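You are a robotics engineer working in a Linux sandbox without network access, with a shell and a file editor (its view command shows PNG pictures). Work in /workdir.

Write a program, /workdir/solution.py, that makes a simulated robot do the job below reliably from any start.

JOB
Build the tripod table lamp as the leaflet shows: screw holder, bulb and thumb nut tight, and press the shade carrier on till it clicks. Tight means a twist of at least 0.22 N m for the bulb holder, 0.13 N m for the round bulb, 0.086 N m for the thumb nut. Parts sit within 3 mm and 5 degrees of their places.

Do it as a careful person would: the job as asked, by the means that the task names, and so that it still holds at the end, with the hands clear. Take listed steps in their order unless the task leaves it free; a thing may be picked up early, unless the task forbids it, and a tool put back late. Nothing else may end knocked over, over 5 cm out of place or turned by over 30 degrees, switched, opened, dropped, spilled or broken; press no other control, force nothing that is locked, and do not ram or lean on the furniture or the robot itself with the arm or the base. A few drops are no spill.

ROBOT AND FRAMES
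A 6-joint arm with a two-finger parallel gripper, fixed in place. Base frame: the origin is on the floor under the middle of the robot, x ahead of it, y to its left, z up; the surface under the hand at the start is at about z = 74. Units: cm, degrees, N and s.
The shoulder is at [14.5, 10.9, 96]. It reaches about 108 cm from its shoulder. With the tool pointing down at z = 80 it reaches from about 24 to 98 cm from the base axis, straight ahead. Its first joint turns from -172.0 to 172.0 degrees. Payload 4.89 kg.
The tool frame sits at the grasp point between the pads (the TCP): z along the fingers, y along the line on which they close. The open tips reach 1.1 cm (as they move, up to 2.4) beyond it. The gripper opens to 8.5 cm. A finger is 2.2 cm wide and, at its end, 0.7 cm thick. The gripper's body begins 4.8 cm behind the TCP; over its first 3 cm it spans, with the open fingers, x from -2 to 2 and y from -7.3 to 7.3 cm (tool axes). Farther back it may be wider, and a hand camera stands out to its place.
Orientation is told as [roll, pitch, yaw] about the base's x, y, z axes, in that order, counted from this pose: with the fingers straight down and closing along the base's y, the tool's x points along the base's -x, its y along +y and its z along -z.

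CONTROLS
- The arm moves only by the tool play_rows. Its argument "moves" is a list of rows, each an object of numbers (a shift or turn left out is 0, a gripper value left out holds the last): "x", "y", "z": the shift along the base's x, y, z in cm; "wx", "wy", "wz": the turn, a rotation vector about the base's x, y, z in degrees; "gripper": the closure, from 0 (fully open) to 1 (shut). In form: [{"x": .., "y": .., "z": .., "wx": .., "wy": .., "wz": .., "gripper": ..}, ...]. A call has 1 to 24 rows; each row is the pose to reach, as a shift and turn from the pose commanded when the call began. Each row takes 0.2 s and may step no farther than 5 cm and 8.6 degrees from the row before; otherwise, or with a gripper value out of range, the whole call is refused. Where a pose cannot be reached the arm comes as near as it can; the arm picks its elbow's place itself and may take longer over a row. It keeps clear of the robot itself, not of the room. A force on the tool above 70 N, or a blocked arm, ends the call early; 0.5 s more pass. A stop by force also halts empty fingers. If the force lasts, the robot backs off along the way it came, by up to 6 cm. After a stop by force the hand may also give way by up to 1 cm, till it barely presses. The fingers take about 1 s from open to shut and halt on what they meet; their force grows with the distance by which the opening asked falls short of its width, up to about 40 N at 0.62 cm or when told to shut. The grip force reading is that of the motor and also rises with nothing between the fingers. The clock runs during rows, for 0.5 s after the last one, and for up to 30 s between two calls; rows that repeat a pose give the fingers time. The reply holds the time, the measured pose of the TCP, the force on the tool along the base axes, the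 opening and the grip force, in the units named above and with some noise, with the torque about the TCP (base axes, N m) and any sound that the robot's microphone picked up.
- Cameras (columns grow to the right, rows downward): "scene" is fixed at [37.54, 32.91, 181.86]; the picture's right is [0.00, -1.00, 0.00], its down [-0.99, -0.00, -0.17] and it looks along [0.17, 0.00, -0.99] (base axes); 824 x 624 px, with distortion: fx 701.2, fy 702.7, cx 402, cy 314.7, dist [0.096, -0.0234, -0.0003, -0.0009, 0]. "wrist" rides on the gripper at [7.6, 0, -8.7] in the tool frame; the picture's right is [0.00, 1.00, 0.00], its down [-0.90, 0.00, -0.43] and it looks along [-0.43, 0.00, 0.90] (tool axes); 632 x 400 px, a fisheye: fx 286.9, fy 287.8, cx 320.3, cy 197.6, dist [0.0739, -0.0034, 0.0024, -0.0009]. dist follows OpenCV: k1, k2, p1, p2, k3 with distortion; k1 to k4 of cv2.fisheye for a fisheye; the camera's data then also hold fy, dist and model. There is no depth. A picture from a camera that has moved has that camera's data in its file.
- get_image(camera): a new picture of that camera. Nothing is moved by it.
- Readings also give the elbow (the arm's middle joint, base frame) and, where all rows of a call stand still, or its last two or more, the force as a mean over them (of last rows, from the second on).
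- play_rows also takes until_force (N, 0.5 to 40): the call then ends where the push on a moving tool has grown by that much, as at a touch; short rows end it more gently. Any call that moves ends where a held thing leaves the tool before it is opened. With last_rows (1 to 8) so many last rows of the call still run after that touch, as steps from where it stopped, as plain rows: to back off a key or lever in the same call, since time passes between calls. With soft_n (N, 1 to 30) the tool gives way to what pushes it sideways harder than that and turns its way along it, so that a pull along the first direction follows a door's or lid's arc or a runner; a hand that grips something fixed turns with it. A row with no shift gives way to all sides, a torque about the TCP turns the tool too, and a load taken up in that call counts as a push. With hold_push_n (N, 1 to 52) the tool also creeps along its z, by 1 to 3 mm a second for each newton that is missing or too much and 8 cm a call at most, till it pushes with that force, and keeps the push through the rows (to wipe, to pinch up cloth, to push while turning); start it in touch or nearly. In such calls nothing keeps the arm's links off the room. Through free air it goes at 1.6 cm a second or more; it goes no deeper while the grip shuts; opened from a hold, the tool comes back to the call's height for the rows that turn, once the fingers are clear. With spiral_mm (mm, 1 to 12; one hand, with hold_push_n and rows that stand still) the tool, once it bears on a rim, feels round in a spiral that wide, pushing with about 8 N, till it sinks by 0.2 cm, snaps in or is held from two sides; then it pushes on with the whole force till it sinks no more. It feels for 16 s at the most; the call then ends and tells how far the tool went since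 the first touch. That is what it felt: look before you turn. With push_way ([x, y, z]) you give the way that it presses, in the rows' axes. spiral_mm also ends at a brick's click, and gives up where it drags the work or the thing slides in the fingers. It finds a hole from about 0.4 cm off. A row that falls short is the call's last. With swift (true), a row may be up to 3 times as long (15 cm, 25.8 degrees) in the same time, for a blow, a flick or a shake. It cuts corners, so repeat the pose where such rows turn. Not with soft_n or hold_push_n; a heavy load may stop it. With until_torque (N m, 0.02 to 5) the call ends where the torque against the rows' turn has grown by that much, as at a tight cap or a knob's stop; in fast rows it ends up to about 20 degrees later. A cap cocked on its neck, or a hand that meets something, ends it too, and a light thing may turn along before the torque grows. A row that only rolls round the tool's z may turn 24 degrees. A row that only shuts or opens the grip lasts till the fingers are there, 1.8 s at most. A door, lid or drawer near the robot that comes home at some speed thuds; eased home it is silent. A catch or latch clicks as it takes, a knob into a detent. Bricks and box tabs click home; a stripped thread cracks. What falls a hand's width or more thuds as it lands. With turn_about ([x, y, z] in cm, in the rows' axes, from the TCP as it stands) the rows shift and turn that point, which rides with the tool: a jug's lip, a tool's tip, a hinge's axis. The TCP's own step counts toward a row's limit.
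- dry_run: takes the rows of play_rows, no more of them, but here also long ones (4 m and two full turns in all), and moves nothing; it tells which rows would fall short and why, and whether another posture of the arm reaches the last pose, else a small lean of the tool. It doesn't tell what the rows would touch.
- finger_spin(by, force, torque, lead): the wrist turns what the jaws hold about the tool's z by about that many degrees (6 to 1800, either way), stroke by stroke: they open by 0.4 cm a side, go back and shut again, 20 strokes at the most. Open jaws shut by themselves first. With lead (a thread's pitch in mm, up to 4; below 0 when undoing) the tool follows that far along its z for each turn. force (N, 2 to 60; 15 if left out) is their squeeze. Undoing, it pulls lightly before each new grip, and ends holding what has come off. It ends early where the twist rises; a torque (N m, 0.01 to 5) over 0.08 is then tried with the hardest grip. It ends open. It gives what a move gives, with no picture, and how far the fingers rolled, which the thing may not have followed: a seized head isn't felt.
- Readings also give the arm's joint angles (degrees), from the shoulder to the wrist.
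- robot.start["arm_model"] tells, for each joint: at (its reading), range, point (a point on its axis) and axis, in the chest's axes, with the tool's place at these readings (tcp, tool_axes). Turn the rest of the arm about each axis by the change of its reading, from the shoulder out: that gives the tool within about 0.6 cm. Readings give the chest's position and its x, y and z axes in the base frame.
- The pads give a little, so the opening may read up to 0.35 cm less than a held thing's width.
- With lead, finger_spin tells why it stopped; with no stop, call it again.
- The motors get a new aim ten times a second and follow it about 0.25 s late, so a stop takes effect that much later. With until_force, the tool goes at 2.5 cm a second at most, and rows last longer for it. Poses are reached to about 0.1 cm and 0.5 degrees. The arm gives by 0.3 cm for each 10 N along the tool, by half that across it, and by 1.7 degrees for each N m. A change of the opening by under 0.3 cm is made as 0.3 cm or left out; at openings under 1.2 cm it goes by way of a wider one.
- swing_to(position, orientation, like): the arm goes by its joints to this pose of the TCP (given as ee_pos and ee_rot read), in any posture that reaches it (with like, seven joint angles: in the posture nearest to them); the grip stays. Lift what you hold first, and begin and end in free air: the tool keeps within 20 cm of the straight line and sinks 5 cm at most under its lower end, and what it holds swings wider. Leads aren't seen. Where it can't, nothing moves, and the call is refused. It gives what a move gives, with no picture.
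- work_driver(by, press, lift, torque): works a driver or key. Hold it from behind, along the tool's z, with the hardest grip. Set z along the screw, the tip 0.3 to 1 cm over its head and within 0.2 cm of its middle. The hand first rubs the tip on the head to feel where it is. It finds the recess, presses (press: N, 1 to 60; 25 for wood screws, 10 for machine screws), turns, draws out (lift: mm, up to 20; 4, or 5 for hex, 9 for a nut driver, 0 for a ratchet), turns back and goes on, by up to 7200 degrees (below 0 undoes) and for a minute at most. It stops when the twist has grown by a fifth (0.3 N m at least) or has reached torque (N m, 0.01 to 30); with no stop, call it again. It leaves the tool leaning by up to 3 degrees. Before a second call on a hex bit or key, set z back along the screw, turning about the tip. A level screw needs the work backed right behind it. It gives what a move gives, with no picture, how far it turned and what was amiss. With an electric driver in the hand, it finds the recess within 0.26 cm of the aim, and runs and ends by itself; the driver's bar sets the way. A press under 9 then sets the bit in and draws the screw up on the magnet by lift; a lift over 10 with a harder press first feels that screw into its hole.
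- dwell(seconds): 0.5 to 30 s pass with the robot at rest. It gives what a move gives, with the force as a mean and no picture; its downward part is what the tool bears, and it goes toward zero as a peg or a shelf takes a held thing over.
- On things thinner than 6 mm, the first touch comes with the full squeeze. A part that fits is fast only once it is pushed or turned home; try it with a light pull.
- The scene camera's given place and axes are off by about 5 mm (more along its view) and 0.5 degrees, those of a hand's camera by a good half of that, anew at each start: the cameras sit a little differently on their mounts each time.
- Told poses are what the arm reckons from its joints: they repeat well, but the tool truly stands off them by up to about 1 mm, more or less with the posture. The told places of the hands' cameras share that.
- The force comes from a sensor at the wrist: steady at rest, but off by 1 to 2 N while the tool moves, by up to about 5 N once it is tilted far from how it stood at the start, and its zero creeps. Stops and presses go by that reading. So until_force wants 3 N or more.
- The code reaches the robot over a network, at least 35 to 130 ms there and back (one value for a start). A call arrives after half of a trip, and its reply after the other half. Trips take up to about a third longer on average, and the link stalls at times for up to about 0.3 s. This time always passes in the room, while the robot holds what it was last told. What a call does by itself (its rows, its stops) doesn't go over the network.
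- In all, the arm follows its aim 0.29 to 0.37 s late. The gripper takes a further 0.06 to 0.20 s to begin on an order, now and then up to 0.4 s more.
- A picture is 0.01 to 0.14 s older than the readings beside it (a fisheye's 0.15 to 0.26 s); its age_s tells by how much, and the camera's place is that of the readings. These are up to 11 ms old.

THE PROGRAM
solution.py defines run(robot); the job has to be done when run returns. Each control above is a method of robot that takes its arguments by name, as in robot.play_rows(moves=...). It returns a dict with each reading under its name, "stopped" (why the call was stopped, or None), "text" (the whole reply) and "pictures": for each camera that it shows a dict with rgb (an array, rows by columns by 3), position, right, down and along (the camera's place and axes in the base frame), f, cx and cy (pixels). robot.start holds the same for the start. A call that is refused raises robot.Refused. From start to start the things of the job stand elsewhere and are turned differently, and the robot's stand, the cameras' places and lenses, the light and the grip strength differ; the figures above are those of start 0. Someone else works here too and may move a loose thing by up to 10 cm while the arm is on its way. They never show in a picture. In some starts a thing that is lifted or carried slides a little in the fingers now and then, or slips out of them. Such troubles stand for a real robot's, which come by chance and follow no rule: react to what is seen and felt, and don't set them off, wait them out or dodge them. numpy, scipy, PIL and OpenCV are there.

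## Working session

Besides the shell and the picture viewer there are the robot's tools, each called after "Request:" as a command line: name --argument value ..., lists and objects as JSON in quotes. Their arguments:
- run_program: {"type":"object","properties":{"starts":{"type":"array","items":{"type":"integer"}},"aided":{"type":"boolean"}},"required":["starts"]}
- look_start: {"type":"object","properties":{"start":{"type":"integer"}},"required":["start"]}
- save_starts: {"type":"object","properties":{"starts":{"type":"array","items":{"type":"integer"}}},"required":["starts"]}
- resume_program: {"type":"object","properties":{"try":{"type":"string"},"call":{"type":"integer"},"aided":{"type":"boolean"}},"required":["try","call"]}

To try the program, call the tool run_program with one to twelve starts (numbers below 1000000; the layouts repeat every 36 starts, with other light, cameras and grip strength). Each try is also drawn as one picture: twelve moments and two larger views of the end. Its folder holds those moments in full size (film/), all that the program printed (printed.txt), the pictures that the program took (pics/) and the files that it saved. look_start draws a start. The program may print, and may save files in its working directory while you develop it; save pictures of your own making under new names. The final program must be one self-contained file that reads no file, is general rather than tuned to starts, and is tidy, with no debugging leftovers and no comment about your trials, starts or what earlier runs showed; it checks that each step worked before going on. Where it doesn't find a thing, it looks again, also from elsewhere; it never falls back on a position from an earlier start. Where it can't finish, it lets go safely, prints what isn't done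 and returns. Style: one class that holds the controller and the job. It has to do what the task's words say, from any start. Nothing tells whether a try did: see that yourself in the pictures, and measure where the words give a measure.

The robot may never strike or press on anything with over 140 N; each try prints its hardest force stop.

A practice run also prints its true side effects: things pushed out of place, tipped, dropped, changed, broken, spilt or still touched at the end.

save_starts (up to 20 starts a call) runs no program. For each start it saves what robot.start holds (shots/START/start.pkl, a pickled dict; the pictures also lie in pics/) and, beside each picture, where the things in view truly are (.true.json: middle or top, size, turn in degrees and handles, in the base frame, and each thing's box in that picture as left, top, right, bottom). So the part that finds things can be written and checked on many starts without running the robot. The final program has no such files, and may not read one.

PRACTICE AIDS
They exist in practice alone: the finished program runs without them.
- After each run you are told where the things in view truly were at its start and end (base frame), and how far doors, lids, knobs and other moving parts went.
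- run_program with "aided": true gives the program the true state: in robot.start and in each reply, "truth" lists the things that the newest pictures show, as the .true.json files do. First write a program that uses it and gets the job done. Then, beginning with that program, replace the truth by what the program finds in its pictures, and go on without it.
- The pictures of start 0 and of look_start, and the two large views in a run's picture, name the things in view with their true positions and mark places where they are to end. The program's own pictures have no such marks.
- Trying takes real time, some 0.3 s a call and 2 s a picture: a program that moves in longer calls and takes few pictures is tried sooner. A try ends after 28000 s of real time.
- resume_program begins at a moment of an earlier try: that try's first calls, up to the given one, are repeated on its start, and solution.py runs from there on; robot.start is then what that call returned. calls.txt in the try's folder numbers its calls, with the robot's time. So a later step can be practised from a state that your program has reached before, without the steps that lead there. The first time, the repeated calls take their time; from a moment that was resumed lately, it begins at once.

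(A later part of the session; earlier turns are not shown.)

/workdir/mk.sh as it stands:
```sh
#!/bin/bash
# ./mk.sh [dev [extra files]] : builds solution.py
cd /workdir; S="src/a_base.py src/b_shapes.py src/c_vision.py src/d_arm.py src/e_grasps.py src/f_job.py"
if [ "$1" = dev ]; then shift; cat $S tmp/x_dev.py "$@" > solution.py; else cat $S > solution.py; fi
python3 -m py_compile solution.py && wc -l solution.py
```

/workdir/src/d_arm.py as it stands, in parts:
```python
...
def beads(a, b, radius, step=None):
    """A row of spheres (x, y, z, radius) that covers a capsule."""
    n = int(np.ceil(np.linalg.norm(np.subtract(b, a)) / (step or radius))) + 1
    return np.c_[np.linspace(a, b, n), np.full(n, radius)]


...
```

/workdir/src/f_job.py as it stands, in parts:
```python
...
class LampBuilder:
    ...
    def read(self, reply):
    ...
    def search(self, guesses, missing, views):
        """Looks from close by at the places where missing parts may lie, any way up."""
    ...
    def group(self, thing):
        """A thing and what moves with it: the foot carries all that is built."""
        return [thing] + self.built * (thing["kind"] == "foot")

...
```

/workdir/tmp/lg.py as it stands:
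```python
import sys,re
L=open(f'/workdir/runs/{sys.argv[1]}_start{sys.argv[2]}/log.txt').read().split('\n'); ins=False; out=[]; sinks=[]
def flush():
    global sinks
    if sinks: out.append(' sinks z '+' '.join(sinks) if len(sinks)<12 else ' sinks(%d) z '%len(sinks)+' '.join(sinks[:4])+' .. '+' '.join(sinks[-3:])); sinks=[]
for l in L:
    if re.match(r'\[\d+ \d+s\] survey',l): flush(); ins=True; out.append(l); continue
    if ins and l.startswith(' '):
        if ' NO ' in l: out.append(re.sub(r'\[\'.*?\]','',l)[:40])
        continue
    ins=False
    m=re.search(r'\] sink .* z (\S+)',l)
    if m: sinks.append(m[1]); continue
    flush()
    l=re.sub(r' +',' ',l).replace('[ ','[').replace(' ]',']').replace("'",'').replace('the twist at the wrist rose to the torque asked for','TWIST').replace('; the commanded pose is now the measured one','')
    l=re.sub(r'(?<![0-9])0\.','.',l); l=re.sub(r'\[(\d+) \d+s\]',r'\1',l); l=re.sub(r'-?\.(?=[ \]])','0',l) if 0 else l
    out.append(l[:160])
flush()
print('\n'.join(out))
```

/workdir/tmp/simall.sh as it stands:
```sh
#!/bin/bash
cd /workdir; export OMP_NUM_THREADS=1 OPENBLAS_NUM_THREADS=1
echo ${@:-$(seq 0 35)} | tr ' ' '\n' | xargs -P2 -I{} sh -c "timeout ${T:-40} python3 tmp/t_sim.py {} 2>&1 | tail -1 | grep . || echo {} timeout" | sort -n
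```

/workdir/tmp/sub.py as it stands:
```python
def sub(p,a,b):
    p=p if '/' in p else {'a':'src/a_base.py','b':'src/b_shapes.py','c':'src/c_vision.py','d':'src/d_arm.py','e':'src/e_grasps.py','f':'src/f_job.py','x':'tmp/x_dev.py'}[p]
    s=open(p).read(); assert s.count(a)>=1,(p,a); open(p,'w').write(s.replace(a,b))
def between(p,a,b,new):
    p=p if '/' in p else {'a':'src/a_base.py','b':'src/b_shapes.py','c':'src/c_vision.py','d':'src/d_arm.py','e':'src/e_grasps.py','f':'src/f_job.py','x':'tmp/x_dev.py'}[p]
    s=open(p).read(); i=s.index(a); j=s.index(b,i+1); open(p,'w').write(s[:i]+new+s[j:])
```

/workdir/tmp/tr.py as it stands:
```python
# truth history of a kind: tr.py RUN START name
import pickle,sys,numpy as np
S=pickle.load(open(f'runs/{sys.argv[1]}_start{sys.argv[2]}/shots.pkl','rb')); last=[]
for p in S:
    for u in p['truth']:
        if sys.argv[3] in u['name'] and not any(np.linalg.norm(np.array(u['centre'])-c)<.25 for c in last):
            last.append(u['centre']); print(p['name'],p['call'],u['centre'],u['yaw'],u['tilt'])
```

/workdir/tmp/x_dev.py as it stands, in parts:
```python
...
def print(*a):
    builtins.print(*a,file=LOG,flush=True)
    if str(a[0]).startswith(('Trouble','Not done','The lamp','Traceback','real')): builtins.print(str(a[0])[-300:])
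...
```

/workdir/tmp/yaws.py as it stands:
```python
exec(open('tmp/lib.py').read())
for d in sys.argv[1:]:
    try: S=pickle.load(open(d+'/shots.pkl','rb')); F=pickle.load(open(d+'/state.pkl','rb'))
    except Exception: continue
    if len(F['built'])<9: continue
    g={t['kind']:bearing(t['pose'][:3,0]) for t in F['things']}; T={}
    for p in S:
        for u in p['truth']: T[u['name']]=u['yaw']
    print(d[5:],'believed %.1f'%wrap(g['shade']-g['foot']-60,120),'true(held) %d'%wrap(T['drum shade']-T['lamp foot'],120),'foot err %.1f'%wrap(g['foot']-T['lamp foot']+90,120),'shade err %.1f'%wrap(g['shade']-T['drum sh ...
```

```bash
cd /workdir && cat > tmp/e2.py <<'EOF'
exec(open('tmp/sub.py').read())
between('d','    return np.vstack([hand, links[4:]','\n\n\ndef straight','''    wrist = [beads(first - 0.22 * side, first + 0.22 * side, 7.0, 3), beads(first, second, 5.0, 3),
             beads(second - 0.2 * (third - second), third, 4.7, 3),
             beads(third - 2 * tool[:3, 2], third + 4 * tool[:3, 2], 4.7, 3)]
    return np.vstack([hand, links[4:], *wrist]), leeway''')
EOF
python3 tmp/e2.py && ./mk.sh && T=120 tmp/simall.sh 0 5 12 23 28 33; ./mk.sh dev
```

```text
2294 solution.py
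0 OK 12s 1231 rows foot 2/-60; relay nut 5 t0; foot 9/0
5 OK 11s 1256 rows foot 0/-120; foot 6/0
12 OK 11s 1343 rows foot 2/-40; foot 0/-120; foot 2/0
23 OK 16s 1344 rows foot 0/-120; relay bulb 18 t74; foot 16/0
28 OK 7s 1153 rows foot 0/-40
33 OK 15s 1430 rows foot 0/-40; foot 0/-120; relay carrier 26 t101; foot 41/0^
2401 solution.py
```

Request:
run_program --starts '[145,146,147,148,149,150,151,152]' --aided true

```text
start 145: the program ran to its end; ended at 1735 s after 810 calls; force stops 0; side effects: none; picture: runs/079_start145/film.png
truly, at the start (base frame, cm): lamp foot middle [40.2, 73.2, 82.1], turned -100.0 degrees; lamp leg middle [51.8, 62.9, 74.7], turned -44.0 degrees; lamp leg middle [56.9, 57.5, 74.7], turned -47.0 degrees; lamp leg middle [67.0, 55.3, 74.7], turned -48.0 degrees; lamp hub middle [45.6, 49.6, 75.0], turned 106.0 degrees; drum shade middle [22.1, 92.8, 79.3], turned -51.0 degrees; bulb holder middle [21.1, 52.7, 75.8], turned -130.0 degrees; round bulb middle [24.6, 37.0, 75.5], turned 79.0 degrees; shade carrier middle [12.6, 60.0, 75.8], turned -53.0 degrees; thumb nut middle [34.9, 87.0, 75.2], turned -120.0 degrees; block letter middle [56.9, 32.2, 77.4], turned -45.0 degrees; bulb stand middle [53.4, 40.0, 75.0], turned -45.0 degrees; block letter middle [62.6, 26.5, 77.4], turned -45.0 degrees; block letter middle [63.3, 38.5, 77.4], turned -45.0 degrees; block letter middle [68.2, 20.9, 77.4], turned -45.0 degrees; block letter middle [68.9, 32.9, 77.4], turned -45.0 degrees
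truly, at the end (base frame, cm): lamp foot middle [60.0, 54.1, 82.1], turned 148.0 degrees; lamp leg middle [56.7, 54.2, 81.6], turned 0.0 degrees; lamp leg middle [61.9, 56.9, 81.6], turned 58.0 degrees; lamp leg middle [61.6, 51.1, 81.6], turned 118.0 degrees; lamp hub middle [60.1, 54.0, 88.0], turned 118.0 degrees; drum shade middle [60.0, 54.1, 95.2], turned 149.0 degrees; bulb holder middle [60.0, 54.1, 90.8], turned 154.0 degrees; round bulb middle [60.0, 54.1, 94.4], turned 129.0 degrees; shade carrier middle [60.0, 54.1, 95.4], turned 29.0 degrees; thumb nut middle [60.0, 54.1, 101.7], turned 60.0 degrees; block letter middle [56.9, 32.2, 77.4], turned -45.0 degrees; bulb stand middle [53.3, 39.9, 75.0], turned -45.0 degrees; block letter middle [63.3, 38.5, 77.4], turned -45.0 degrees; block letter middle [62.6, 26.5, 77.4], turned -45.0 degrees
The lamp is built.
real 1099 s cpu 104 s mem 291 MB

start 146: the program ran to its end; ended at 1649 s after 746 calls; force stops 0; side effects: none; picture: runs/079_start146/film.png
truly, at the start (base frame, cm): lamp foot middle [61.4, 37.3, 82.1], turned 172.0 degrees; lamp leg middle [71.0, 19.5, 74.7], turned -88.0 degrees; lamp leg middle [69.5, 9.4, 74.7], turned -89.0 degrees; lamp leg middle [74.5, 1.5, 74.7], turned -87.0 degrees; lamp hub middle [74.7, 34.8, 75.0], turned -98.0 degrees; drum shade middle [62.8, 59.1, 79.3], turned 168.0 degrees; bulb holder middle [58.7, 18.1, 75.8], turned -105.0 degrees; round bulb middle [46.9, 1.9, 75.5], turned -154.0 degrees; shade carrier middle [46.2, 21.2, 75.8], turned -171.0 degrees; thumb nut middle [43.2, 48.2, 75.2], turned 19.0 degrees; bulb stand middle [56.0, 0.5, 75.0], turned -90.0 degrees; block letter middle [53.0, -7.5, 77.4], turned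 -90.0 degrees; block letter middle [62.0, -7.5, 77.4], turned -90.0 degrees; block letter middle [62.0, -15.5, 77.4], turned -90.0 degrees; block letter middle [53.0, -15.5, 77.4], turned -90.0 degrees; block letter middle [71.0, -15.5, 77.4], turned -90.0 degrees
truly, at the end (base frame, cm): lamp foot middle [61.6, 37.2, 82.1], turned 14.0 degrees; lamp leg middle [64.1, 39.5, 81.6], turned 44.0 degrees; lamp leg middle [58.4, 38.2, 81.6], turned -16.0 degrees; lamp leg middle [62.3, 33.9, 81.6], turned -75.0 degrees; lamp hub middle [61.6, 37.3, 88.0], turned -81.0 degrees; drum shade middle [61.6, 37.2, 95.3], turned 14.0 degrees; bulb holder middle [61.6, 37.2, 90.8], turned -128.0 degrees; round bulb middle [61.6, 37.2, 94.4], turned 118.0 degrees; shade carrier middle [61.6, 37.2, 95.4], turned 14.0 degrees; thumb nut middle [61.6, 37.2, 101.7], turned -158.0 degrees
The lamp is built.
real 1087 s cpu 98 s mem 285 MB

start 147: the program ran to its end; ended at 1956 s after 884 calls; force stops 0; side effects: none; picture: runs/079_start147/film.png
truly, at the start (base frame, cm): lamp foot middle [40.9, 62.3, 82.1], turned 130.0 degrees; lamp leg middle [60.3, 63.8, 74.7], turned -43.0 degrees; lamp leg middle [63.5, 56.5, 74.7], turned -44.0 degrees; lamp leg middle [74.7, 52.6, 74.7], turned -39.0 degrees; lamp hub middle [45.7, 44.1, 75.0], turned -76.0 degrees; drum shade middle [29.7, 95.5, 79.3], turned -51.0 degrees; bulb holder middle [55.6, 47.4, 75.8], turned -25.0 degrees; round bulb middle [32.4, 44.6, 75.5], turned -118.0 degrees; shade carrier middle [40.4, 83.9, 75.8], turned -38.0 degrees; thumb nut middle [28.5, 75.9, 75.2], turned 88.0 degrees; block letter middle [69.7, 26.5, 77.4], turned -45.0 degrees; block letter middle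 [64.0, 32.2, 77.4], turned -45.0 degrees; block letter middle [75.3, 20.9, 77.4], turned -45.0 degrees; block letter middle [76.0, 32.9, 77.4], turned -45.0 degrees; bulb stand middle [60.5, 40.0, 75.0], turned -45.0 degrees; block letter middle [70.4, 38.5, 77.4], turned -45.0 degrees
truly, at the end (base frame, cm): lamp foot middle [24.0, 48.0, 82.1], turned 27.0 degrees; lamp leg middle [25.9, 50.8, 81.6], turned -123.0 degrees; lamp leg middle [20.6, 48.2, 81.6], turned -3.0 degrees; lamp leg middle [25.5, 45.0, 81.6], turned 118.0 degrees; lamp hub middle [24.0, 48.1, 88.0], turned -66.0 degrees; drum shade middle [24.0, 48.1, 95.2], turned 148.0 degrees; bulb holder middle [24.0, 48.0, 90.8], turned -77.0 degrees; round bulb middle [24.0, 48.0, 94.4], turned 146.0 degrees; shade carrier middle [24.0, 48.0, 95.4], turned 28.0 degrees; thumb nut middle [24.0, 48.0, 101.7], turned -71.0 degrees
Trouble: the carrier isn't where it was.
The lamp is built.
real 1185 s cpu 144 s mem 310 MB

start 148: the program ran to its end; ended at 1645 s after 753 calls; force stops 0; side effects: none; picture: runs/079_start148/film.png
truly, at the start (base frame, cm): lamp foot middle [69.7, 18.1, 82.1], turned 170.0 degrees; lamp leg middle [71.7, 2.4, 74.7], turned -94.0 degrees; lamp leg middle [71.0, -5.0, 74.7], turned -90.0 degrees; lamp leg middle [70.5, -14.1, 74.7], turned -82.0 degrees; lamp hub middle [57.0, 3.1, 75.0], turned 169.0 degrees; drum shade middle [81.2, 43.7, 79.3], turned -87.0 degrees; bulb holder middle [41.3, 21.3, 75.8], turned 67.0 degrees; round bulb middle [52.9, -6.8, 75.5], turned -166.0 degrees; shade carrier middle [51.7, 17.4, 75.8], turned 20.0 degrees; thumb nut middle [45.5, 41.0, 75.2], turned -126.0 degrees
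truly, at the end (base frame, cm): lamp foot middle [69.8, 18.0, 82.1], turned 95.0 degrees; lamp leg middle [68.3, 14.9, 81.6], turned -114.0 degrees; lamp leg middle [67.9, 20.8, 81.6], turned 125.0 degrees; drum shade middle [69.8, 17.9, 95.3], turned -145.0 degrees; bulb holder middle [69.8, 18.0, 90.8], turned 14.0 degrees; round bulb middle [69.8, 18.0, 94.4], turned -165.0 degrees; shade carrier middle [69.8, 18.0, 95.4], turned 92.0 degrees; thumb nut middle [69.8, 18.0, 101.8], turned 152.0 degrees
Trouble: the leg slipped out of the fingers.
The lamp is built.
real 1015 s cpu 80 s mem 287 MB

start 149: the program ran to its end; ended at 1617 s after 729 calls; force stops 0; side effects: none; picture: runs/079_start149/film.png
truly, at the start (base frame, cm): lamp foot middle [40.8, 64.5, 82.1], turned 45.0 degrees; lamp leg middle [56.0, 60.4, 74.7], turned -37.0 degrees; lamp leg middle [65.3, 57.4, 74.7], turned -44.0 degrees; lamp leg middle [74.0, 50.4, 74.7], turned -26.0 degrees; lamp hub middle [55.4, 72.7, 75.0], turned 72.0 degrees; drum shade middle [28.5, 88.6, 79.3], turned -139.0 degrees; bulb holder middle [57.8, 47.4, 75.8], turned 29.0 degrees; round bulb middle [48.3, 40.0, 75.5], turned 59.0 degrees; shade carrier middle [16.9, 67.1, 75.8], turned -58.0 degrees; thumb nut middle [44.2, 78.0, 75.2], turned 21.0 degrees; block letter middle [64.0, 32.2, 77.4], turned -45.0 degrees; block letter middle [69.7, 26.5, 77.4], turned -45.0 degrees; block letter middle [75.3, 20.9, 77.4], turned -45.0 degrees; bulb stand middle [60.5, 40.0, 75.0], turned -45.0 degrees; block letter middle [70.4, 38.5, 77.4], turned -45.0 degrees; block letter middle [76.0, 32.9, 77.4], turned -45.0 degrees
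truly, at the end (base frame, cm): lamp foot middle [29.9, 56.0, 82.1], turned 139.0 degrees; lamp leg middle [32.2, 58.5, 81.6], turned -130.0 degrees; lamp leg middle [26.6, 56.7, 81.6], turned -11.0 degrees; lamp leg middle [31.0, 52.8, 81.6], turned 109.0 degrees; lamp hub middle [29.8, 56.0, 88.0], turned 75.0 degrees; drum shade middle [29.9, 56.1, 95.3], turned 140.0 degrees; bulb holder middle [29.9, 56.0, 90.8], turned -31.0 degrees; round bulb middle [29.9, 56.0, 94.4], turned -142.0 degrees; shade carrier middle [29.9, 56.0, 95.4], turned 20.0 degrees; thumb nut middle [29.9, 56.0, 101.7], turned -151.0 degrees
The lamp is built.
real 1025 s cpu 95 s mem 278 MB

start 150: the program ran to its end; ended at 1633 s after 781 calls; force stops 0; side effects: none; picture: runs/079_start150/film.png
truly, at the start (base frame, cm): lamp foot middle [8.7, 59.2, 82.1], turned 40.0 degrees; lamp leg middle [44.9, 62.6, 74.7], turned -45.0 degrees; lamp leg middle [49.6, 56.3, 74.7], turned -43.0 degrees; lamp leg middle [53.2, 49.5, 74.7], turned -42.0 degrees; lamp hub middle [30.5, 47.7, 75.0], turned 49.0 degrees; drum shade middle [14.3, 92.0, 79.3], turned -149.0 degrees; bulb holder middle [31.6, 58.6, 75.8], turned -63.0 degrees; round bulb middle [27.5, 77.0, 75.5], turned 19.0 degrees; shade carrier middle [20.3, 69.2, 75.8], turned 40.0 degrees; thumb nut middle [-2.7, 77.8, 75.2], turned -85.0 degrees; block letter middle [49.9, 32.2, 77.4], turned -45.0 degrees; bulb stand middle [46.3, 40.0, 75.0], turned -45.0 degrees; block letter middle [56.2, 38.5, 77.4], turned -45.0 degrees; block letter middle [55.5, 26.5, 77.4], turned -45.0 degrees; block letter middle [61.9, 32.9, 77.4], turned -45.0 degrees; block letter middle [61.2, 20.9, 77.4],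 turned -45.0 degrees
truly, at the end (base frame, cm): lamp foot middle [14.0, 50.0, 82.1], turned 39.0 degrees; lamp leg middle [16.1, 47.4, 81.6], turned 129.0 degrees; lamp leg middle [10.6, 49.5, 81.6], turned -171.0 degrees; lamp hub middle [13.9, 50.0, 88.0], turned 72.0 degrees; drum shade middle [13.9, 50.1, 95.2], turned 40.0 degrees; bulb holder middle [14.0, 50.0, 90.8], turned -111.0 degrees; round bulb middle [14.0, 50.0, 94.4], turned 50.0 degrees; shade carrier middle [14.0, 50.0, 95.4], turned 100.0 degrees; thumb nut middle [14.0, 50.0, 101.7], turned 101.0 degrees
The lamp is built.
real 1062 s cpu 85 s mem 275 MB

start 151: the program ran to its end; ended at 2081 s after 1010 calls; force stops 0; side effects: none; picture: runs/079_start151/film.png
truly, at the start (base frame, cm): lamp foot middle [71.6, 39.2, 82.1], turned 9.0 degrees; lamp leg middle [81.4, 17.6, 74.7], turned -88.0 degrees; lamp leg middle [81.8, 10.0, 74.7], turned -88.0 degrees; lamp leg middle [83.0, -0.6, 74.7], turned -80.0 degrees; lamp hub middle [53.9, 30.2, 75.0], turned -54.0 degrees; drum shade middle [80.0, 58.5, 79.3], turned -90.0 degrees; bulb holder middle [72.2, 25.0, 75.8], turned -4.0 degrees; round bulb middle [46.4, 20.0, 75.5], turned 108.0 degrees; shade carrier middle [57.5, 62.9, 75.8], turned 171.0 degrees; thumb nut middle [66.6, 56.7, 75.2], turned -66.0 degrees; block letter middle [63.0, -15.5, 77.4], turned -90.0 degrees; block letter middle [63.0, -7.5, 77.4], turned -90.0 degrees; block letter middle [63.0, -23.5, 77.4], turned -90.0 degrees; block letter middle [72.0, -15.5, 77.4], turned -90.0 degrees; block letter middle [72.0, -7.5, 77.4], turned -90.0 degrees; block letter middle [72.0, -23.5, 77.4], turned -90.0 degrees
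truly, at the end (base frame, cm): lamp foot middle [44.0, 40.0, 82.1], turned -118.0 degrees; lamp leg middle [41.0, 41.6, 81.6], turned -28.0 degrees; lamp leg middle [44.1, 36.6, 81.6], turned 92.0 degrees; lamp leg middle [46.9, 41.7, 81.6], turned 34.0 degrees; lamp hub middle [43.9, 40.0, 88.0], turned -49.0 degrees; drum shade middle [44.0, 40.1, 95.3], turned 124.0 degrees; bulb holder middle [44.0, 40.0, 90.8], turned -20.0 degrees; round bulb middle [44.0, 40.0, 94.4], turned 115.0 degrees; shade carrier middle [44.0, 40.0, 95.4], turned 123.0 degrees; thumb nut middle [44.0, 40.0, 101.8], turned 112.0 degrees
Trouble: the nut doesn't go on.
The lamp is built.
real 1383 s cpu 115 s mem 318 MB

start 152: the program ran to its end; ended at 1897 s after 870 calls; force stops 0; side effects: none; picture: runs/079_start152/film.png
truly, at the start (base frame, cm): lamp foot middle [35.0, 68.0, 82.1], turned -57.0 degrees; lamp leg middle [47.3, 60.5, 74.7], turned -37.0 degrees; lamp leg middle [52.8, 52.9, 74.7], turned -49.0 degrees; lamp leg middle [63.4, 46.1, 74.7], turned -49.0 degrees; lamp hub middle [26.5, 50.3, 75.0], turned -70.0 degrees; drum shade middle [19.3, 87.9, 79.3], turned -137.0 degrees; bulb holder middle [43.5, 45.9, 75.8], turned -49.0 degrees; round bulb middle [24.0, 37.8, 75.5], turned 99.0 degrees; shade carrier middle [19.2, 60.9, 75.8], turned -112.0 degrees; thumb nut middle [10.9, 66.0, 75.2], turned 35.0 degrees; block letter middle [53.4, 28.6, 77.4], turned -45.0 degrees; bulb stand middle [49.9, 36.4, 75.0], turned -45.0 degrees; block letter middle [59.8, 35.0, 77.4], turned -45.0 degrees; block letter middle [59.0, 23.0, 77.4], turned -45.0 degrees; block letter middle [65.4, 29.3, 77.4], turned -45.0 degrees; block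 letter middle [64.7, 17.3, 77.4], turned -45.0 degrees
truly, at the end (base frame, cm): lamp foot middle [32.8, 68.3, 82.1], turned 148.0 degrees; lamp leg middle [29.5, 68.4, 81.6], turned 179.0 degrees; lamp leg middle [34.4, 65.3, 81.6], turned -60.0 degrees; lamp hub middle [32.8, 68.4, 88.0], turned -77.0 degrees; drum shade middle [32.9, 68.2, 95.3], turned 29.0 degrees; bulb holder middle [32.8, 68.3, 90.8], turned -73.0 degrees; round bulb middle [32.8, 68.3, 94.4], turned -110.0 degrees; shade carrier middle [32.8, 68.3, 95.4], turned 29.0 degrees; thumb nut middle [32.8, 68.3, 101.8], turned -145.0 degrees
Trouble: the hub couldn't be reached, as the fingers met something.
The lamp is built.
real 1175 s cpu 118 s mem 320 MB
```

```bash
cd /workdir; python3 tmp/yaws.py runs/079_*; grep -l "hardest press\|leant" runs/079*/log.txt; python3 tmp/lg.py 079 151 | grep -n -i "nut" | head -40
```

```text
079_start145 believed 0.6 true(held) 1 foot err 0.1 shade err -0.4 carrier 1
079_start146 believed 0.4 true(held) 0 foot err -0.4 shade err 0.0 carrier 0
079_start147 believed 0.8 true(held) 1 foot err -0.2 shade err -0.4 carrier 1
079_start148 believed 0.6 true(held) 0 foot err -0.4 shade err 0.2 carrier -4
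079_start149 believed 0.7 true(held) 1 foot err -0.1 shade err -0.3 carrier 1
079_start150 believed 0.4 true(held) 1 foot err 0.7 shade err 0.1 carrier 1
079_start151 believed 1.1 true(held) 2 foot err 0.7 shade err -0.2 carrier 1
079_start152 believed 0.7 true(held) 0 foot err -0.5 shade err 0.2 carrier 0
156:611 fit nut
158: 611 insert nut
159: 611 pick nut [67. 57. 74.] cost .00 q [34. 59. 56. 115. 90. -6.]
160: 614 refit nut [65] OK .87 moved [-.04 .02 . . . .] err [-. -.01 .] tilt .0/0
164: 625 hold nut 66 .66 -> .76 (36) in tool [.04 -.04 -.09 . -. -.01] err [.01 -.02 .09] tilt .3/0
171: 783 hold nut 68 .92 -> .95 (35) in tool [.03 -.03 -.03 . .01 -.01] err [-.01 -.09 .14] tilt .2/1
173: 791 refit nut [69] OK .89 moved [.13 -.02 . . . .] err [.03 -.03 .] tilt .0/0
174:Trouble: the nut doesnt go on.
176:834 fit nut
178: 834 insert nut
179: 834 pick nut [67. 57. 74.] cost .00 q [34. 59. 56. 115. 90. -6.]
180: 838 refit nut [83] OK .89 moved [-.03 . . . . .] err [.02 -.03 .] tilt .0/0
184: 849 hold nut 84 .73 -> .80 (36) in tool [.02 -.05 -.04 . . .] err [.01 -.07 .08] tilt .3/0
191: 872 screw nut
195: 875 tighten nut
214: 975 line_up nut
```

```bash
cd /workdir && python3 tmp/lg.py 079 152 | grep -n -i -B6 -A6 "couldn't be reached" | cut -c1-220; cat tmp/x_dev.py | head -110
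```

```text
import pickle, time, traceback, resource
import builtins
LOG=open('log.txt','w')
def print(*a):
    builtins.print(*a,file=LOG,flush=True)
    if str(a[0]).startswith(('Trouble','Not done','The lamp','Traceback','real')): builtins.print(str(a[0])[-300:])
np.set_printoptions(precision=2,suppress=True,linewidth=170)
NAMES={'lamp foot':'foot','lamp leg':'leg','lamp hub':'hub','drum shade':'shade','bulb holder':'holder','round bulb':'bulb','shade carrier':'carrier','thumb nut':'nut','bulb stand':'stand'}
MID={'foot':8.1,'leg':0,'hub':1,'holder':1.78,'stand':1,'bulb':3.35,'carrier':5.98,'shade':5.29,'nut':1.2}
class Spy:
    def __init__(s,robot,dev): s.r=robot; s.dev=dev; s.start=robot.start; s.Refused=robot.Refused; s.n=0
    def __getattr__(s,k):
        f=getattr(s.r,k)
        def g(**kw):
            s.n+=1; r=f(**kw)
            if k=='get_image': s.dev.pic=r['pictures']['wrist']; s.dev.truth=r.get('truth') or []
            odd={a:(b[:60] if isinstance(b,str) and 'as much as was asked' in b else b) for a,b in r.items() if not a.startswith('stopped in') and a not in('text','t','ee_pos','ee_rot','wrist_force','ft_torque','finger_gap','grip_force','joint angles','elbow',"joints allow a turn about the tool's z of",'chest position','chest axes','pictures','truth','mean force') and b}
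            if odd and not (list(odd)==['stopped'] and 'until_force' in kw and 'left' not in odd['stopped']): print(f'      [{s.n}] {k} {odd} gap {r.get("finger_gap")}')
            return r
        return g
class Dev(LampBuilder):
    def __init__(s,robot):
        s.truth=[]; s.shots=[]; s.depth=0; s.t0=time.time(); super().__init__(Spy(robot,s))
    def err(s,t):
        c=[u for u in s.truth if NAMES.get(u['name'])==t['kind']]
        if not c: return ''
        p=apply(t['pose'],[0,0,MID[t['kind']]]); u=min(c,key=lambda u:np.linalg.norm(p-u['centre']))
        return f"err {p-u['centre']} tilt {angle(t['pose'][:3,2],Z):.1f}/{u['tilt']}"+(" yaw %.1f"%wrap(bearing(t['pose'][:3,0])-u['yaw']+90,120) if t['kind']=='foot' else ' yaw %.1f'%wrap(bearing(t['pose'][:3,0])-u['yaw']+150,120) if t['kind']=='shade' else '')
    def log(s,*a): s.mute or print('  '*s.depth+f'[{s.robot.n} {s.reply["t"]:.0f}s]',*a)
    def state(s):
        idx=lambda t:[i for i,u in enumerate(s.things) if u is t][0]
        return dict(things=[dict(t) for t in s.things],built=[idx(t) for t in s.built],held=idx(s.held) if s.held else None,hold=dict(s.hold) if s.hold else None,mount=s.mount,colour=s.colour,calibrated=s.calibrated,level=s.level)
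    def look(s):
        v=super().look(); p=dict(s.pic); p.update(tool=s.tool,gap=s.gap,truth=s.truth,name=str(len(s.shots)),call=s.robot.n,state=s.state()); s.shots.append(p); v['name']=p['name']; return v
    def chart(s,views,g=()):
        super().chart(views,g); s.charted=(s.field.astype(np.float16),s.table)
    def refit(s,t,views,*a,**k):
        old=t['pose']; ok=super().refit(t,views,*a,**k); g=[t]+s.built*(t['kind']=='foot')
        s.log('refit',t['kind'],[v['name'] for v in views],'OK' if ok else 'NO','%.2f'%score(g,views,s.things),'moved',difference(old,t['pose']),s.err(t)); return ok
    def find_turn(s,f,v,k):
        old=f['pose']; s.mute=1; r=super().find_turn(f,v,k); s.mute=0; s.log('find_turn',f['kind'],r,'%.2f'%score(s.group(f),v,s.things),difference(old,f['pose']),s.err(f)); return r
    mute=0
    def measure_hold(s,view):
        old=s.hold['pose']; a=agreement(s.held,view,s.others(s.held)); super().measure_hold(view)
        s.log('hold',s.held['kind'],view['name'],'%.2f -> %.2f (%d)'%(a[0],*agreement(s.held,view,s.others(s.held))),'in tool',difference(inverse(old),inverse(s.hold['pose'])),s.err(s.held))
    def follow(s,poses,**o):
        try:
            r=super().follow(poses,**o)
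            if not r and o.get('until_force') in (5,6): s.log('stop, left',difference(s.tool,poses[-1]),'F',s.reply['wrist_force'],'T',s.reply['ft_torque'],'z %.2f'%s.tool[2,3])
            return r
        except RuntimeError:
            s.log('short, left',difference(s.tool,poses[-1]),'q',s.joints,'F',s.reply['wrist_force'],'T',s.reply['ft_torque'],s.reply['stopped']); raise
    def feel(s,way,force=4):
        a=s.tool; n=s.robot.n; r=super().feel(way,force); s.log('sink %.2f of %.2f'%((s.tool[:3,3]-a[:3,3])@unit(way),np.linalg.norm(way)),r,'z %.2f'%tip(s.held or part('',s.tool))[2],'calls',s.robot.n-n,'F',s.reply['wrist_force']); return r
    def stand_up(s,place):
        h=s.hold['pose']; c,a,b=leading_corner(place,s.hold); A=np.array([a,b,Z]); o=A@(leading_corner(s.held['pose'],s.hold)[0]-c); super().stand_up(place); s.log('stand_up corner',o,'pivot %.1f'%difference(inverse(h),inverse(s.hold['pose']))[4],'F',A@s.reply['wrist_force'])
    def measure_tip(s,view,rise):
        old=tip(s.held); a=agreement(s.held,view,s.others(s.held)); super().measure_tip(view,rise)
        s.log('tip rise %.2f'%rise,view['name'],'%.2f -> %.2f (%d)'%(a[0],*agreement(s.held,view,s.others(s.held))),'moved',tip(s.held)-old,s.err(s.held))
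    def twist_felt(s,n):
        m=super().twist_felt(n); s.log('twist %.3f q6 %.0f'%(m,s.joints[5]),'F',s.reply['wrist_force']); return m
    def attempt(s,step):
        if s.skip: s.skip-=1; return True
        s.stepno+=1
        pickle.dump(dict(s.state(),charted=getattr(s,'charted',None),stepno=s.stepno-1),open('ck_%d.pkl'%s.robot.n,'wb')); return super().attempt(step)
    skip=stepno=0
    def restore(s,f):
        S=pickle.load(open(f,'rb')); s.things=S['things']; s.built=[s.things[i] for i in S['built']]; s.held=None if S['held'] is None else s.things[S['held']]
        for k in ('hold','mount','colour','calibrated','level','charted'): setattr(s,k,S[k])
        s.field,s.table=S['charted'][0].astype(float),S['charted'][1]; s.skip=s.stepno=S['stepno']; s.surveys=1
    def centre_on(s,t,place):
        a=s.tool; super().centre_on(t,place); s.log('centre',difference(a,s.tool))
    def pick(s,t,hold,lift=4.0):
        s.log('pick',t['kind'],t['pose'][:3,3].round(),'cost %.2f'%hold['cost'],'q',arm_joints(s.arm,t['pose']@hold['pose']).round()); super().pick(t,hold,lift); s.log('held gap',s.gap,'F',s.reply['wrist_force'])
    def report(s):
        for t in s.things: print('    ',t['kind'],centre(t),s.err(t))
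        print('     mount',difference(frame(),s.mount))
    def save(s):
        pickle.dump(s.shots,open('shots.pkl','wb')); pickle.dump(dict(s.state(),charted=getattr(s,'charted',None),arm=s.arm,tool=s.tool,joints=s.joints,gap=s.gap),open('state.pkl','wb'))
def traced(name):
    def f(s,*a,**k):
        s.log(name,*[x['kind'] if isinstance(x,dict) and 'kind' in x else x for x in a if isinstance(x,(str,float)) or isinstance(x,dict) and 'kind' in x]); s.depth+=1
        try:
            r=getattr(LampBuilder,name)(s,*a,**k)
            if name=='survey': s.report()
            return r
        finally: s.depth-=1
    setattr(Dev,name,f)
for n in 'survey calibrate relay fit_leg choose_site fit screw tighten line_up press carry_foot set_down withdraw insert straighten clear_round search take_off'.split(): traced(n)
def run(robot):
    d=Dev(robot)
    try: MAIN(d)
    except Exception: print(traceback.format_exc())
    finally: d.save(); print('real %.0f s cpu %.0f s mem %d MB'%(time.time()-d.t0,time.process_time(),resource.getrusage(0).ru_maxrss/1024))
def MAIN(d): d.build()
def restore_shot(d,run,ck,i):
    d.restore(f'/workdir/runs/{run}/ck_{ck}.pkl'); S=pickle.load(open(f'/workdir/runs/{run}/shots.pkl','rb'))[i]['state']
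    d.things=S['things']; d.built=[d.things[j] for j in S['built']]; d.held=None if S['held'] is None else d.things[S['held']]; d.hold=S['hold']
def troubled(d):
    f=d.fit; n=[0]
    def g(k):
        n[0]+=1
        if n[0]==1: raise RuntimeError('resumed')
        return f(k)
    d.fit=g
```

```bash
cd /workdir && awk '/fit nut/{c++} c==1' runs/079_start151/log.txt | cut -c1-190 | sed -n '1,50p' | awk '{print}' | sed 's/  */ /g' | head -60; echo ......; awk '/fit nut/{c++} c==2' runs/079_start151/log.txt | cut -c1-190 | sed 's/  */ /g' | head -24
```

```text
[611 1315s] fit nut
 [611 1315s] fit shade
 [611 1315s] insert nut
 [611 1315s] pick nut [67. 57. 74.] cost 0.00 q [ 34. 59. 56. 115. 90. -6.]
......
 [614 1320s] refit nut ['65'] OK 0.87 moved [-0.04 0.02 0. 0. 0. 0. ] err [-0. -0.01 0. ] tilt 0.0/0
 [621 1331s] held gap 2.6 F [-0.3, 0.3, -1.3]
 [625 1336s] refit foot ['66'] OK 0.71 moved [-0.13 -0.02 0.09 0. 0. 0. ] err [ 0.11 -0.01 0.02] tilt 0.0/0 yaw -0.3
 [625 1336s] refit shade ['66'] OK 0.91 moved [ 0.04 -0.05 -0. -0.05 0.13 0.12] err [ 0.08 -0.07 -0.02] tilt 0.2/0 yaw 0.0
 [625 1336s] hold nut 66 0.66 -> 0.76 (36) in tool [ 0.04 -0.04 -0.09 0. -0. -0.01] err [ 0.01 -0.02 0.09] tilt 0.3/0
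 [629 1348s] sink 2.06 of 3.35 True z 101.46 calls 3 F [-0.8, 1.3, 0.3]
 [632 1350s] refit foot ['67'] OK 0.80 moved [-0.03 0.01 0.01 0. 0. 0. ] err [0.08 0. 0.03] tilt 0.0/0 yaw -0.3
 [632 1350s] refit shade ['67'] OK 0.94 moved [ 0. -0.01 0. -0.22 0.1 -0.01] err [ 0.06 -0.05 -0.01] tilt 0.3/0 yaw 0.0
 [632 1350s] tip rise -0.08 67 0.65 -> 0.71 (36) moved [-0.03 0.03 -0.03] err [-0.04 -0.03 0.02] tilt 0.3/0
 [637 1359s] sink 0.70 of 1.55 True z 101.26 calls 2 F [-0.5, 1.0, 1.0]
 [643 1368s] sink 0.42 of 1.28 True z 101.27 calls 2 F [-0.4, 0.2, 0.6]
 [648 1375s] sink 0.41 of 1.25 True z 101.25 calls 2 F [-0.4, 0.7, 0.6]
 [654 1383s] sink 0.50 of 1.36 True z 101.27 calls 2 F [-0.7, 0.5, 0.6]
 [660 1391s] sink 0.21 of 1.27 True z 101.47 calls 2 F [0.4, 0.2, 1.1]
 [664 1397s] sink 0.46 of 1.34 True z 101.29 calls 2 F [0.4, 0.7, 0.0]
 [670 1406s] sink 0.47 of 1.32 True z 101.26 calls 2 F [-0.1, 0.5, 0.6]
 [674 1412s] sink 0.26 of 1.29 True z 101.44 calls 2 F [-0.4, 0.7, 0.8]
 [680 1420s] sink 0.40 of 1.26 True z 101.27 calls 2 F [-0.3, 0.5, 0.7]
 [686 1427s] sink 0.14 of 1.21 True z 101.48 calls 2 F [-0.2, 1.2, 0.7]
 [692 1435s] sink 0.28 of 1.34 True z 101.47 calls 2 F [-0.1, 1.1, 0.3]
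 [697 1442s] sink 0.30 of 1.36 True z 101.47 calls 2 F [0.4, 0.9, 0.6]
 [701 1448s] sink 0.26 of 1.33 True z 101.48 calls 2 F [0.2, 1.2, 0.9]
 [707 1456s] sink 0.26 of 1.33 True z 101.48 calls 2 F [0.3, 0.5, 0.8]
 [713 1464s] sink 0.49 of 1.39 True z 101.31 calls 2 F [-0.3, 0.3, -0.3]
```

```bash
cd /workdir && grep -B9 -A3 "be reached" runs/079_start152/log.txt | cut -c1-200 | sed 's/  */ /g'; python3 tmp/tr.py 079 152 hub | head -12
```

```text
 [309 622s] refit foot ['44'] OK 0.59 moved [-0. 0.01 -0.01 0. 0. -0. ] err [ 0.05 0.07 -0.04] tilt 0.0/0 yaw 0.5
 [317 635s] sink 0.01 of 1.20 True z 86.93 calls 2 F [-0.4, -0.4, 0.7]
 [319 638s] straighten leg
 [323 644s] refit foot ['45'] OK 0.61 moved [-0. -0.02 -0. 0. 0. -0. ] err [ 0.04 0.05 -0.04] tilt 0.0/0 yaw 0.5
 [331 658s] sink 0.01 of 1.20 True z 86.85 calls 2 F [-0.4, -0.1, 1.0]
 [333 662s] insert hub
 [333 662s] pick hub [27. 50. 74.] cost 0.00 q [ 53. 29. 117. 146. 90. -7.]
 [337 667s] refit hub ['46'] OK 0.86 moved [-0. 0.12 0. 0. 0. 0. ] err [0.07 0.04 0. ] tilt 0.0/0
 [339 671s] stop, left [ 0.06 0. -1.28 0.27 0.07 0.1 ] F [-0.7, -0.7, 0.9] T [0.08, -0.04, 0.02] z 77.61
Trouble: the hub couldn't be reached, as the fingers met something.
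[341 676s] survey
 [388 776s] refit foot ['56', '57', '58', '47', '55'] OK 0.60 moved [-0. 0.01 -0.02 0. 0. -0. ] err [ 0.04 0.06 -0.07] tilt 0.0/0 yaw 0.5
 [388 776s] find_turn foot True 0.60 [ 0.01 0.01 -0.03 0. 0. 0.68] err [ 0.06 0.07 -0.1 ] tilt 0.0/0 yaw 1.2
0 3 [26.5, 50.3, 75.0] -70.0 0
47 345 [21.9, 53.4, 75.0] -71.0 0
68 454 [32.9, 68.2, 93.0] -71.0 0
69 465 [32.8, 68.2, 88.0] -71.0 0
```

```bash
cd /workdir && cat > tmp/nutstat.py <<'EOF'
import re,glob,sys
kind=sys.argv[1]
rows=[]
for f in sorted(glob.glob('runs/0[67]*_start*/log.txt')):
    L=open(f).read().split('\n'); i=0
    while i<len(L):
        if L[i].endswith('insert '+kind):
            j=i+1; z=[]; mv=0; rise=None
            while j<len(L) and not re.search(r'(screw|centre|set_down|Trouble|survey)',L[j]):
                m=re.search(r'sink .* z ([\d.]+)',L[j])
                if m: z.append(float(m.group(1))-(mv if z else 0))
                m=re.search(r'tip rise (\S+).*moved \[\s*(\S+)\s+(\S+)\s+([-\d.]+)',L[j])
                if m: rise=float(m.group(1)); mv=float(m.group(4))
                j+=1
            if len(z)>1 and rise is not None: rows.append((f[5:17],rise,mv,[round(z[0]-a,2) for a in z[1:]],L[j].split('] ')[-1][:8]))
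            i=j
        i+=1
import numpy as np
last=np.array([r[3][-1] for r in rows]); print(len(rows),'last depth pct',np.percentile(last,[0,2,10,50,90,100]))
print('rise-mv pct',np.percentile([r[1]-r[2] for r in rows],[0,5,50,95,100]).round(2))
for r in rows:
    if len(r[3])>1: print(r[0],r[1],r[2],r[3][:12],r[4])
EOF
python3 tmp/nutstat.py nut; python3 tmp/nutstat.py holder | head -12; python3 tmp/nutstat.py bulb | head -12
```

```text
67 last depth pct [-0.7    -0.1244  0.15    0.18    0.2     0.22  ]
rise-mv pct [-0.05 -0.05 -0.01  0.    0.01]
066_start115 0.01 0.03 [0.15, 0.18] centre [
066_start118 -0.03 0.0 [0.17, 0.19] centre [
066_start119 -0.66 -0.62 [0.14, 0.05, -0.01, -0.04, -0.13, -0.23, -0.32, -0.52, -0.53, -0.55, -0.5, -0.54] set_down
070_start98/ 0.03 0.06 [0.16, 0.16, 0.18] centre [
072_start133 -0.08 -0.03 [0.17, 0.17, 0.16, 0.16, -0.03, 0.17, 0.14, 0.2] centre [
072_start135 0.04 0.05 [0.13, 0.12, 0.13, 0.12, 0.13, 0.14, 0.12, -0.1, -0.1, 0.08, -0.12, 0.07] set_down
078_start141 0.02 0.05 [0.13, 0.14, 0.14, 0.16] centre [
079_start151 -0.08 -0.03 [0.17, 0.16, 0.18, 0.16, -0.04, 0.14, 0.17, -0.01, 0.16, -0.05, -0.04, -0.04] set_down
079_start151 -0.03 0.02 [0.18, 0.21] centre [
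64 last depth pct [0.76 0.76 0.78 0.8  0.82 0.85]
rise-mv pct [-0.13 -0.12 -0.09 -0.06 -0.03]
127 last depth pct [-15.91   -14.9056 -13.424    0.64     1.504    2.09  ]
rise-mv pct [-0.19 -0.13 -0.07 -0.02  0.03]
063_start89/ 1.17 1.14 [0.45, 2.09] Trouble:
063_start89/ -0.05 0.0 [1.54, 2.02, -10.94, -10.8, -10.81, -11.0] Trouble:
063_start90/ -0.14 -0.05 [1.53, -10.82, -10.9, -10.93, -10.98, -14.25, -13.34] centre [
063_start91/ -0.13 -0.05 [1.53, 1.53, -10.85, -10.67, -10.79, -10.9, -14.2, -13.42] centre [
063_start92/ -0.13 -0.04 [1.52, 1.53, 1.88, -10.81, -10.81, -10.76, -10.93, -14.2, -13.45] centre [
063_start93/ -0.17 -0.04 [1.56, -10.82, -10.76, -10.8, -10.87, -14.18, -13.34] centre [
063_start94/ 0.0 -0.02 [0.04, 0.03, 1.5] set_down
063_start95/ -0.07 -0.01 [1.58, 2.13, -10.7, -10.75, -10.79, -10.91, -14.15, -13.36] centre [
063_start96/ -0.23 -0.11 [1.51, 2.11, -10.83, -10.77, -10.78, -10.95, -14.24, -13.31] centre [
064_start100 -0.12 -0.01 [1.51, 1.53, -10.81, -10.78, -10.86] Trouble:
```

```bash
cd /workdir && sed -i "s/(screw|centre|set_down|Trouble|survey)/(screw|centre|set_down|Trouble|survey|fit_|\\\\] fit |insert|carry_foot|relay)/" tmp/nutstat.py && sed -i "s#runs/0\[67\]\*_start#runs/0[567]*_start#" tmp/nutstat.py && python3 tmp/nutstat.py bulb | grep -v "\[1\.[3-6]" | head -30;  python3 tmp/nutstat.py holder | head;  python3 tmp/nutstat.py nut | head -8
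```

```text
190 last depth pct [0.61   0.6278 0.64   1.505  1.55   2.09  ]
rise-mv pct [-0.19 -0.12 -0.06 -0.01  0.03]
053_start21/ -0.15 -0.01 [0.05, 0.06, 1.5, 1.53] fit hub
056_start47/ -0.08 -0.02 [0.61, 0.62] centre [
063_start89/ 1.17 1.14 [0.45, 2.09] Trouble:
063_start94/ 0.0 -0.02 [0.04, 0.03, 1.5] relay nu
079_start147 0.06 0.03 [-0.02, -0.01, -0.04, 0.0, 0.01, 0.05, 0.0, -0.03, 0.0, 0.08, 0.0, 0.1] carry_fo
96 last depth pct [0.76 0.76 0.78 0.8  0.82 0.85]
rise-mv pct [-0.13 -0.12 -0.09 -0.05 -0.03]
97 last depth pct [-0.7    -0.0764  0.15    0.18    0.2     0.22  ]
rise-mv pct [-0.05 -0.04 -0.01  0.    0.01]
066_start115 0.01 0.03 [0.15, 0.18] centre [
066_start118 -0.03 0.0 [0.17, 0.19] centre [
066_start119 -0.66 -0.62 [0.14, 0.05, -0.01, -0.04, -0.13, -0.23, -0.32, -0.52, -0.53, -0.55, -0.5, -0.54] set_down
070_start98/ 0.03 0.06 [0.16, 0.16, 0.18] centre [
072_start133 -0.08 -0.03 [0.17, 0.17, 0.16, 0.16, -0.03, 0.17, 0.14, 0.2] centre [
072_start135 0.04 0.05 [0.13, 0.12, 0.13, 0.12, 0.13, 0.14, 0.12, -0.1, -0.1, 0.08, -0.12, 0.07] set_down
```

```bash
cd /workdir && grep -A32 "insert bulb" runs/079_start147/log.txt | head -34 | cut -c1-170 | sed 's/  */ /g'; python3 tmp/tr.py 079 147 stand | head
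```

```text
 [218 463s] insert bulb
 [218 463s] pick bulb [33. 42. 74.] cost 0.00 q [ 56. 35. 103. 119. 111. -46.]
 [223 475s] refit bulb ['33'] OK 0.96 moved [-0.01 0.13 -0.11 1.92 0.52 0.54] err [-0.01 0.11 -0.07] tilt 70.9/73
 [230 486s] held gap 3.73 F [0.4, 0.1, -1.7]
 [235 496s] refit stand ['34'] OK 0.82 moved [-0.11 0.03 0. 0. 0. 0. ] err [-0.16 0.02 0. ] tilt 0.0/0
 [235 496s] hold bulb 34 0.38 -> 0.74 (98) in tool [ -1.37 -0.12 1.68 1.84 -15.05 -1.31] err [-0.31 -0.01 -0.14] tilt 15.3/30
 [241 510s] sink 1.93 of 3.07 True z 75.94 calls 3 F [-1.4, 0.6, 0.1]
 [244 512s] refit stand ['35'] OK 0.85 moved [0.08 0.01 0. 0. 0. 0. ] err [-0.08 0.03 0. ] tilt 0.0/0
 [244 512s] tip rise 0.06 35 0.63 -> 0.63 (95) moved [ 0.1 -0.01 0.03] err [-0.43 -0.04 0.01] tilt 3.3/16
 [249 520s] sink 0.34 of 2.62 True z 75.99 calls 2 F [-1.4, 0.5, 0.1]
 [255 528s] sink 0.35 of 2.62 True z 75.98 calls 2 F [-1.0, 0.2, 0.1]
 [261 537s] sink 0.28 of 2.59 True z 76.01 calls 2 F [-1.3, 0.0, 0.2]
 [267 545s] sink 0.33 of 2.59 True z 75.97 calls 2 F [-1.4, 0.4, -0.1]
 [273 553s] sink 0.29 of 2.55 True z 75.96 calls 2 F [-1.2, -0.2, 0.0]
 [279 562s] sink 0.32 of 2.53 True z 75.92 calls 2 F [-0.9, 0.4, 0.2]
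 [285 570s] sink 0.40 of 2.66 True z 75.97 calls 2 F [-1.7, -0.1, 0.1]
 [291 579s] sink 0.34 of 2.63 True z 76.00 calls 2 F [-1.2, 0.2, 0.2]
 [297 587s] sink 0.27 of 2.54 True z 75.97 calls 2 F [-1.1, 0.9, -0.2]
 [303 596s] sink 0.35 of 2.53 True z 75.89 calls 2 F [-1.8, 0.2, 0.1]
 [309 604s] sink 0.28 of 2.54 True z 75.97 calls 2 F [-1.6, 0.9, 0.0]
 [315 613s] sink 0.39 of 2.55 True z 75.87 calls 2 F [-1.7, 0.2, 0.1]
 [319 620s] sink 0.35 of 2.56 True z 75.92 calls 2 F [-1.7, -0.3, 0.6]
 [325 628s] sink 0.30 of 2.57 True z 75.98 calls 2 F [-1.6, 0.7, 0.4]
 [330 635s] sink 0.26 of 2.50 True z 75.95 calls 2 F [-1.6, 0.2, 0.3]
 [337 648s] sink 1.63 of 2.54 True z 74.62 calls 3 F [-1.5, 0.3, 0.5]
 [339 653s] sink 0.02 of 0.91 True z 74.60 calls 2 F [-1.9, 0.2, 0.9]
 [343 658s] refit bulb ['36'] OK 0.90 moved [ 0.4 0.2 0.08 -0.05 0.31 0.01] err [-0.06 0.03 0.03] tilt 0.3/0
 [343 658s] carry_foot 1.8
 [343 658s] pick foot [41. 62. 74.] cost 0.00 q [ 50. 35. 79. 114. 90. -7.]
 [347 679s] refit foot ['37'] OK 0.64 moved [-0.07 0. -0.02 0. 0. 0. ] err [-0.03 -0.06 -0.09] tilt 0.0/0 yaw 0.3
 [354 689s] held gap 0.95 F [-0.9, 0.0, -13.6]
 [358 703s] sink 1.80 of 2.83 True z 73.96 calls 3 F [-0.3, 0.0, -12.8]
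 [366 713s] find_turn foot True 0.71 [ 0.1 0.05 -0.05 0. 0. 0.83] err [ 0.01 0.01 -0.12] tilt 0.0/0 yaw 0.4
--
1 6 [60.5, 40.0, 75.0] -45.0 0
36 343 [61.0, 40.2, 75.0] -45.0 0
```

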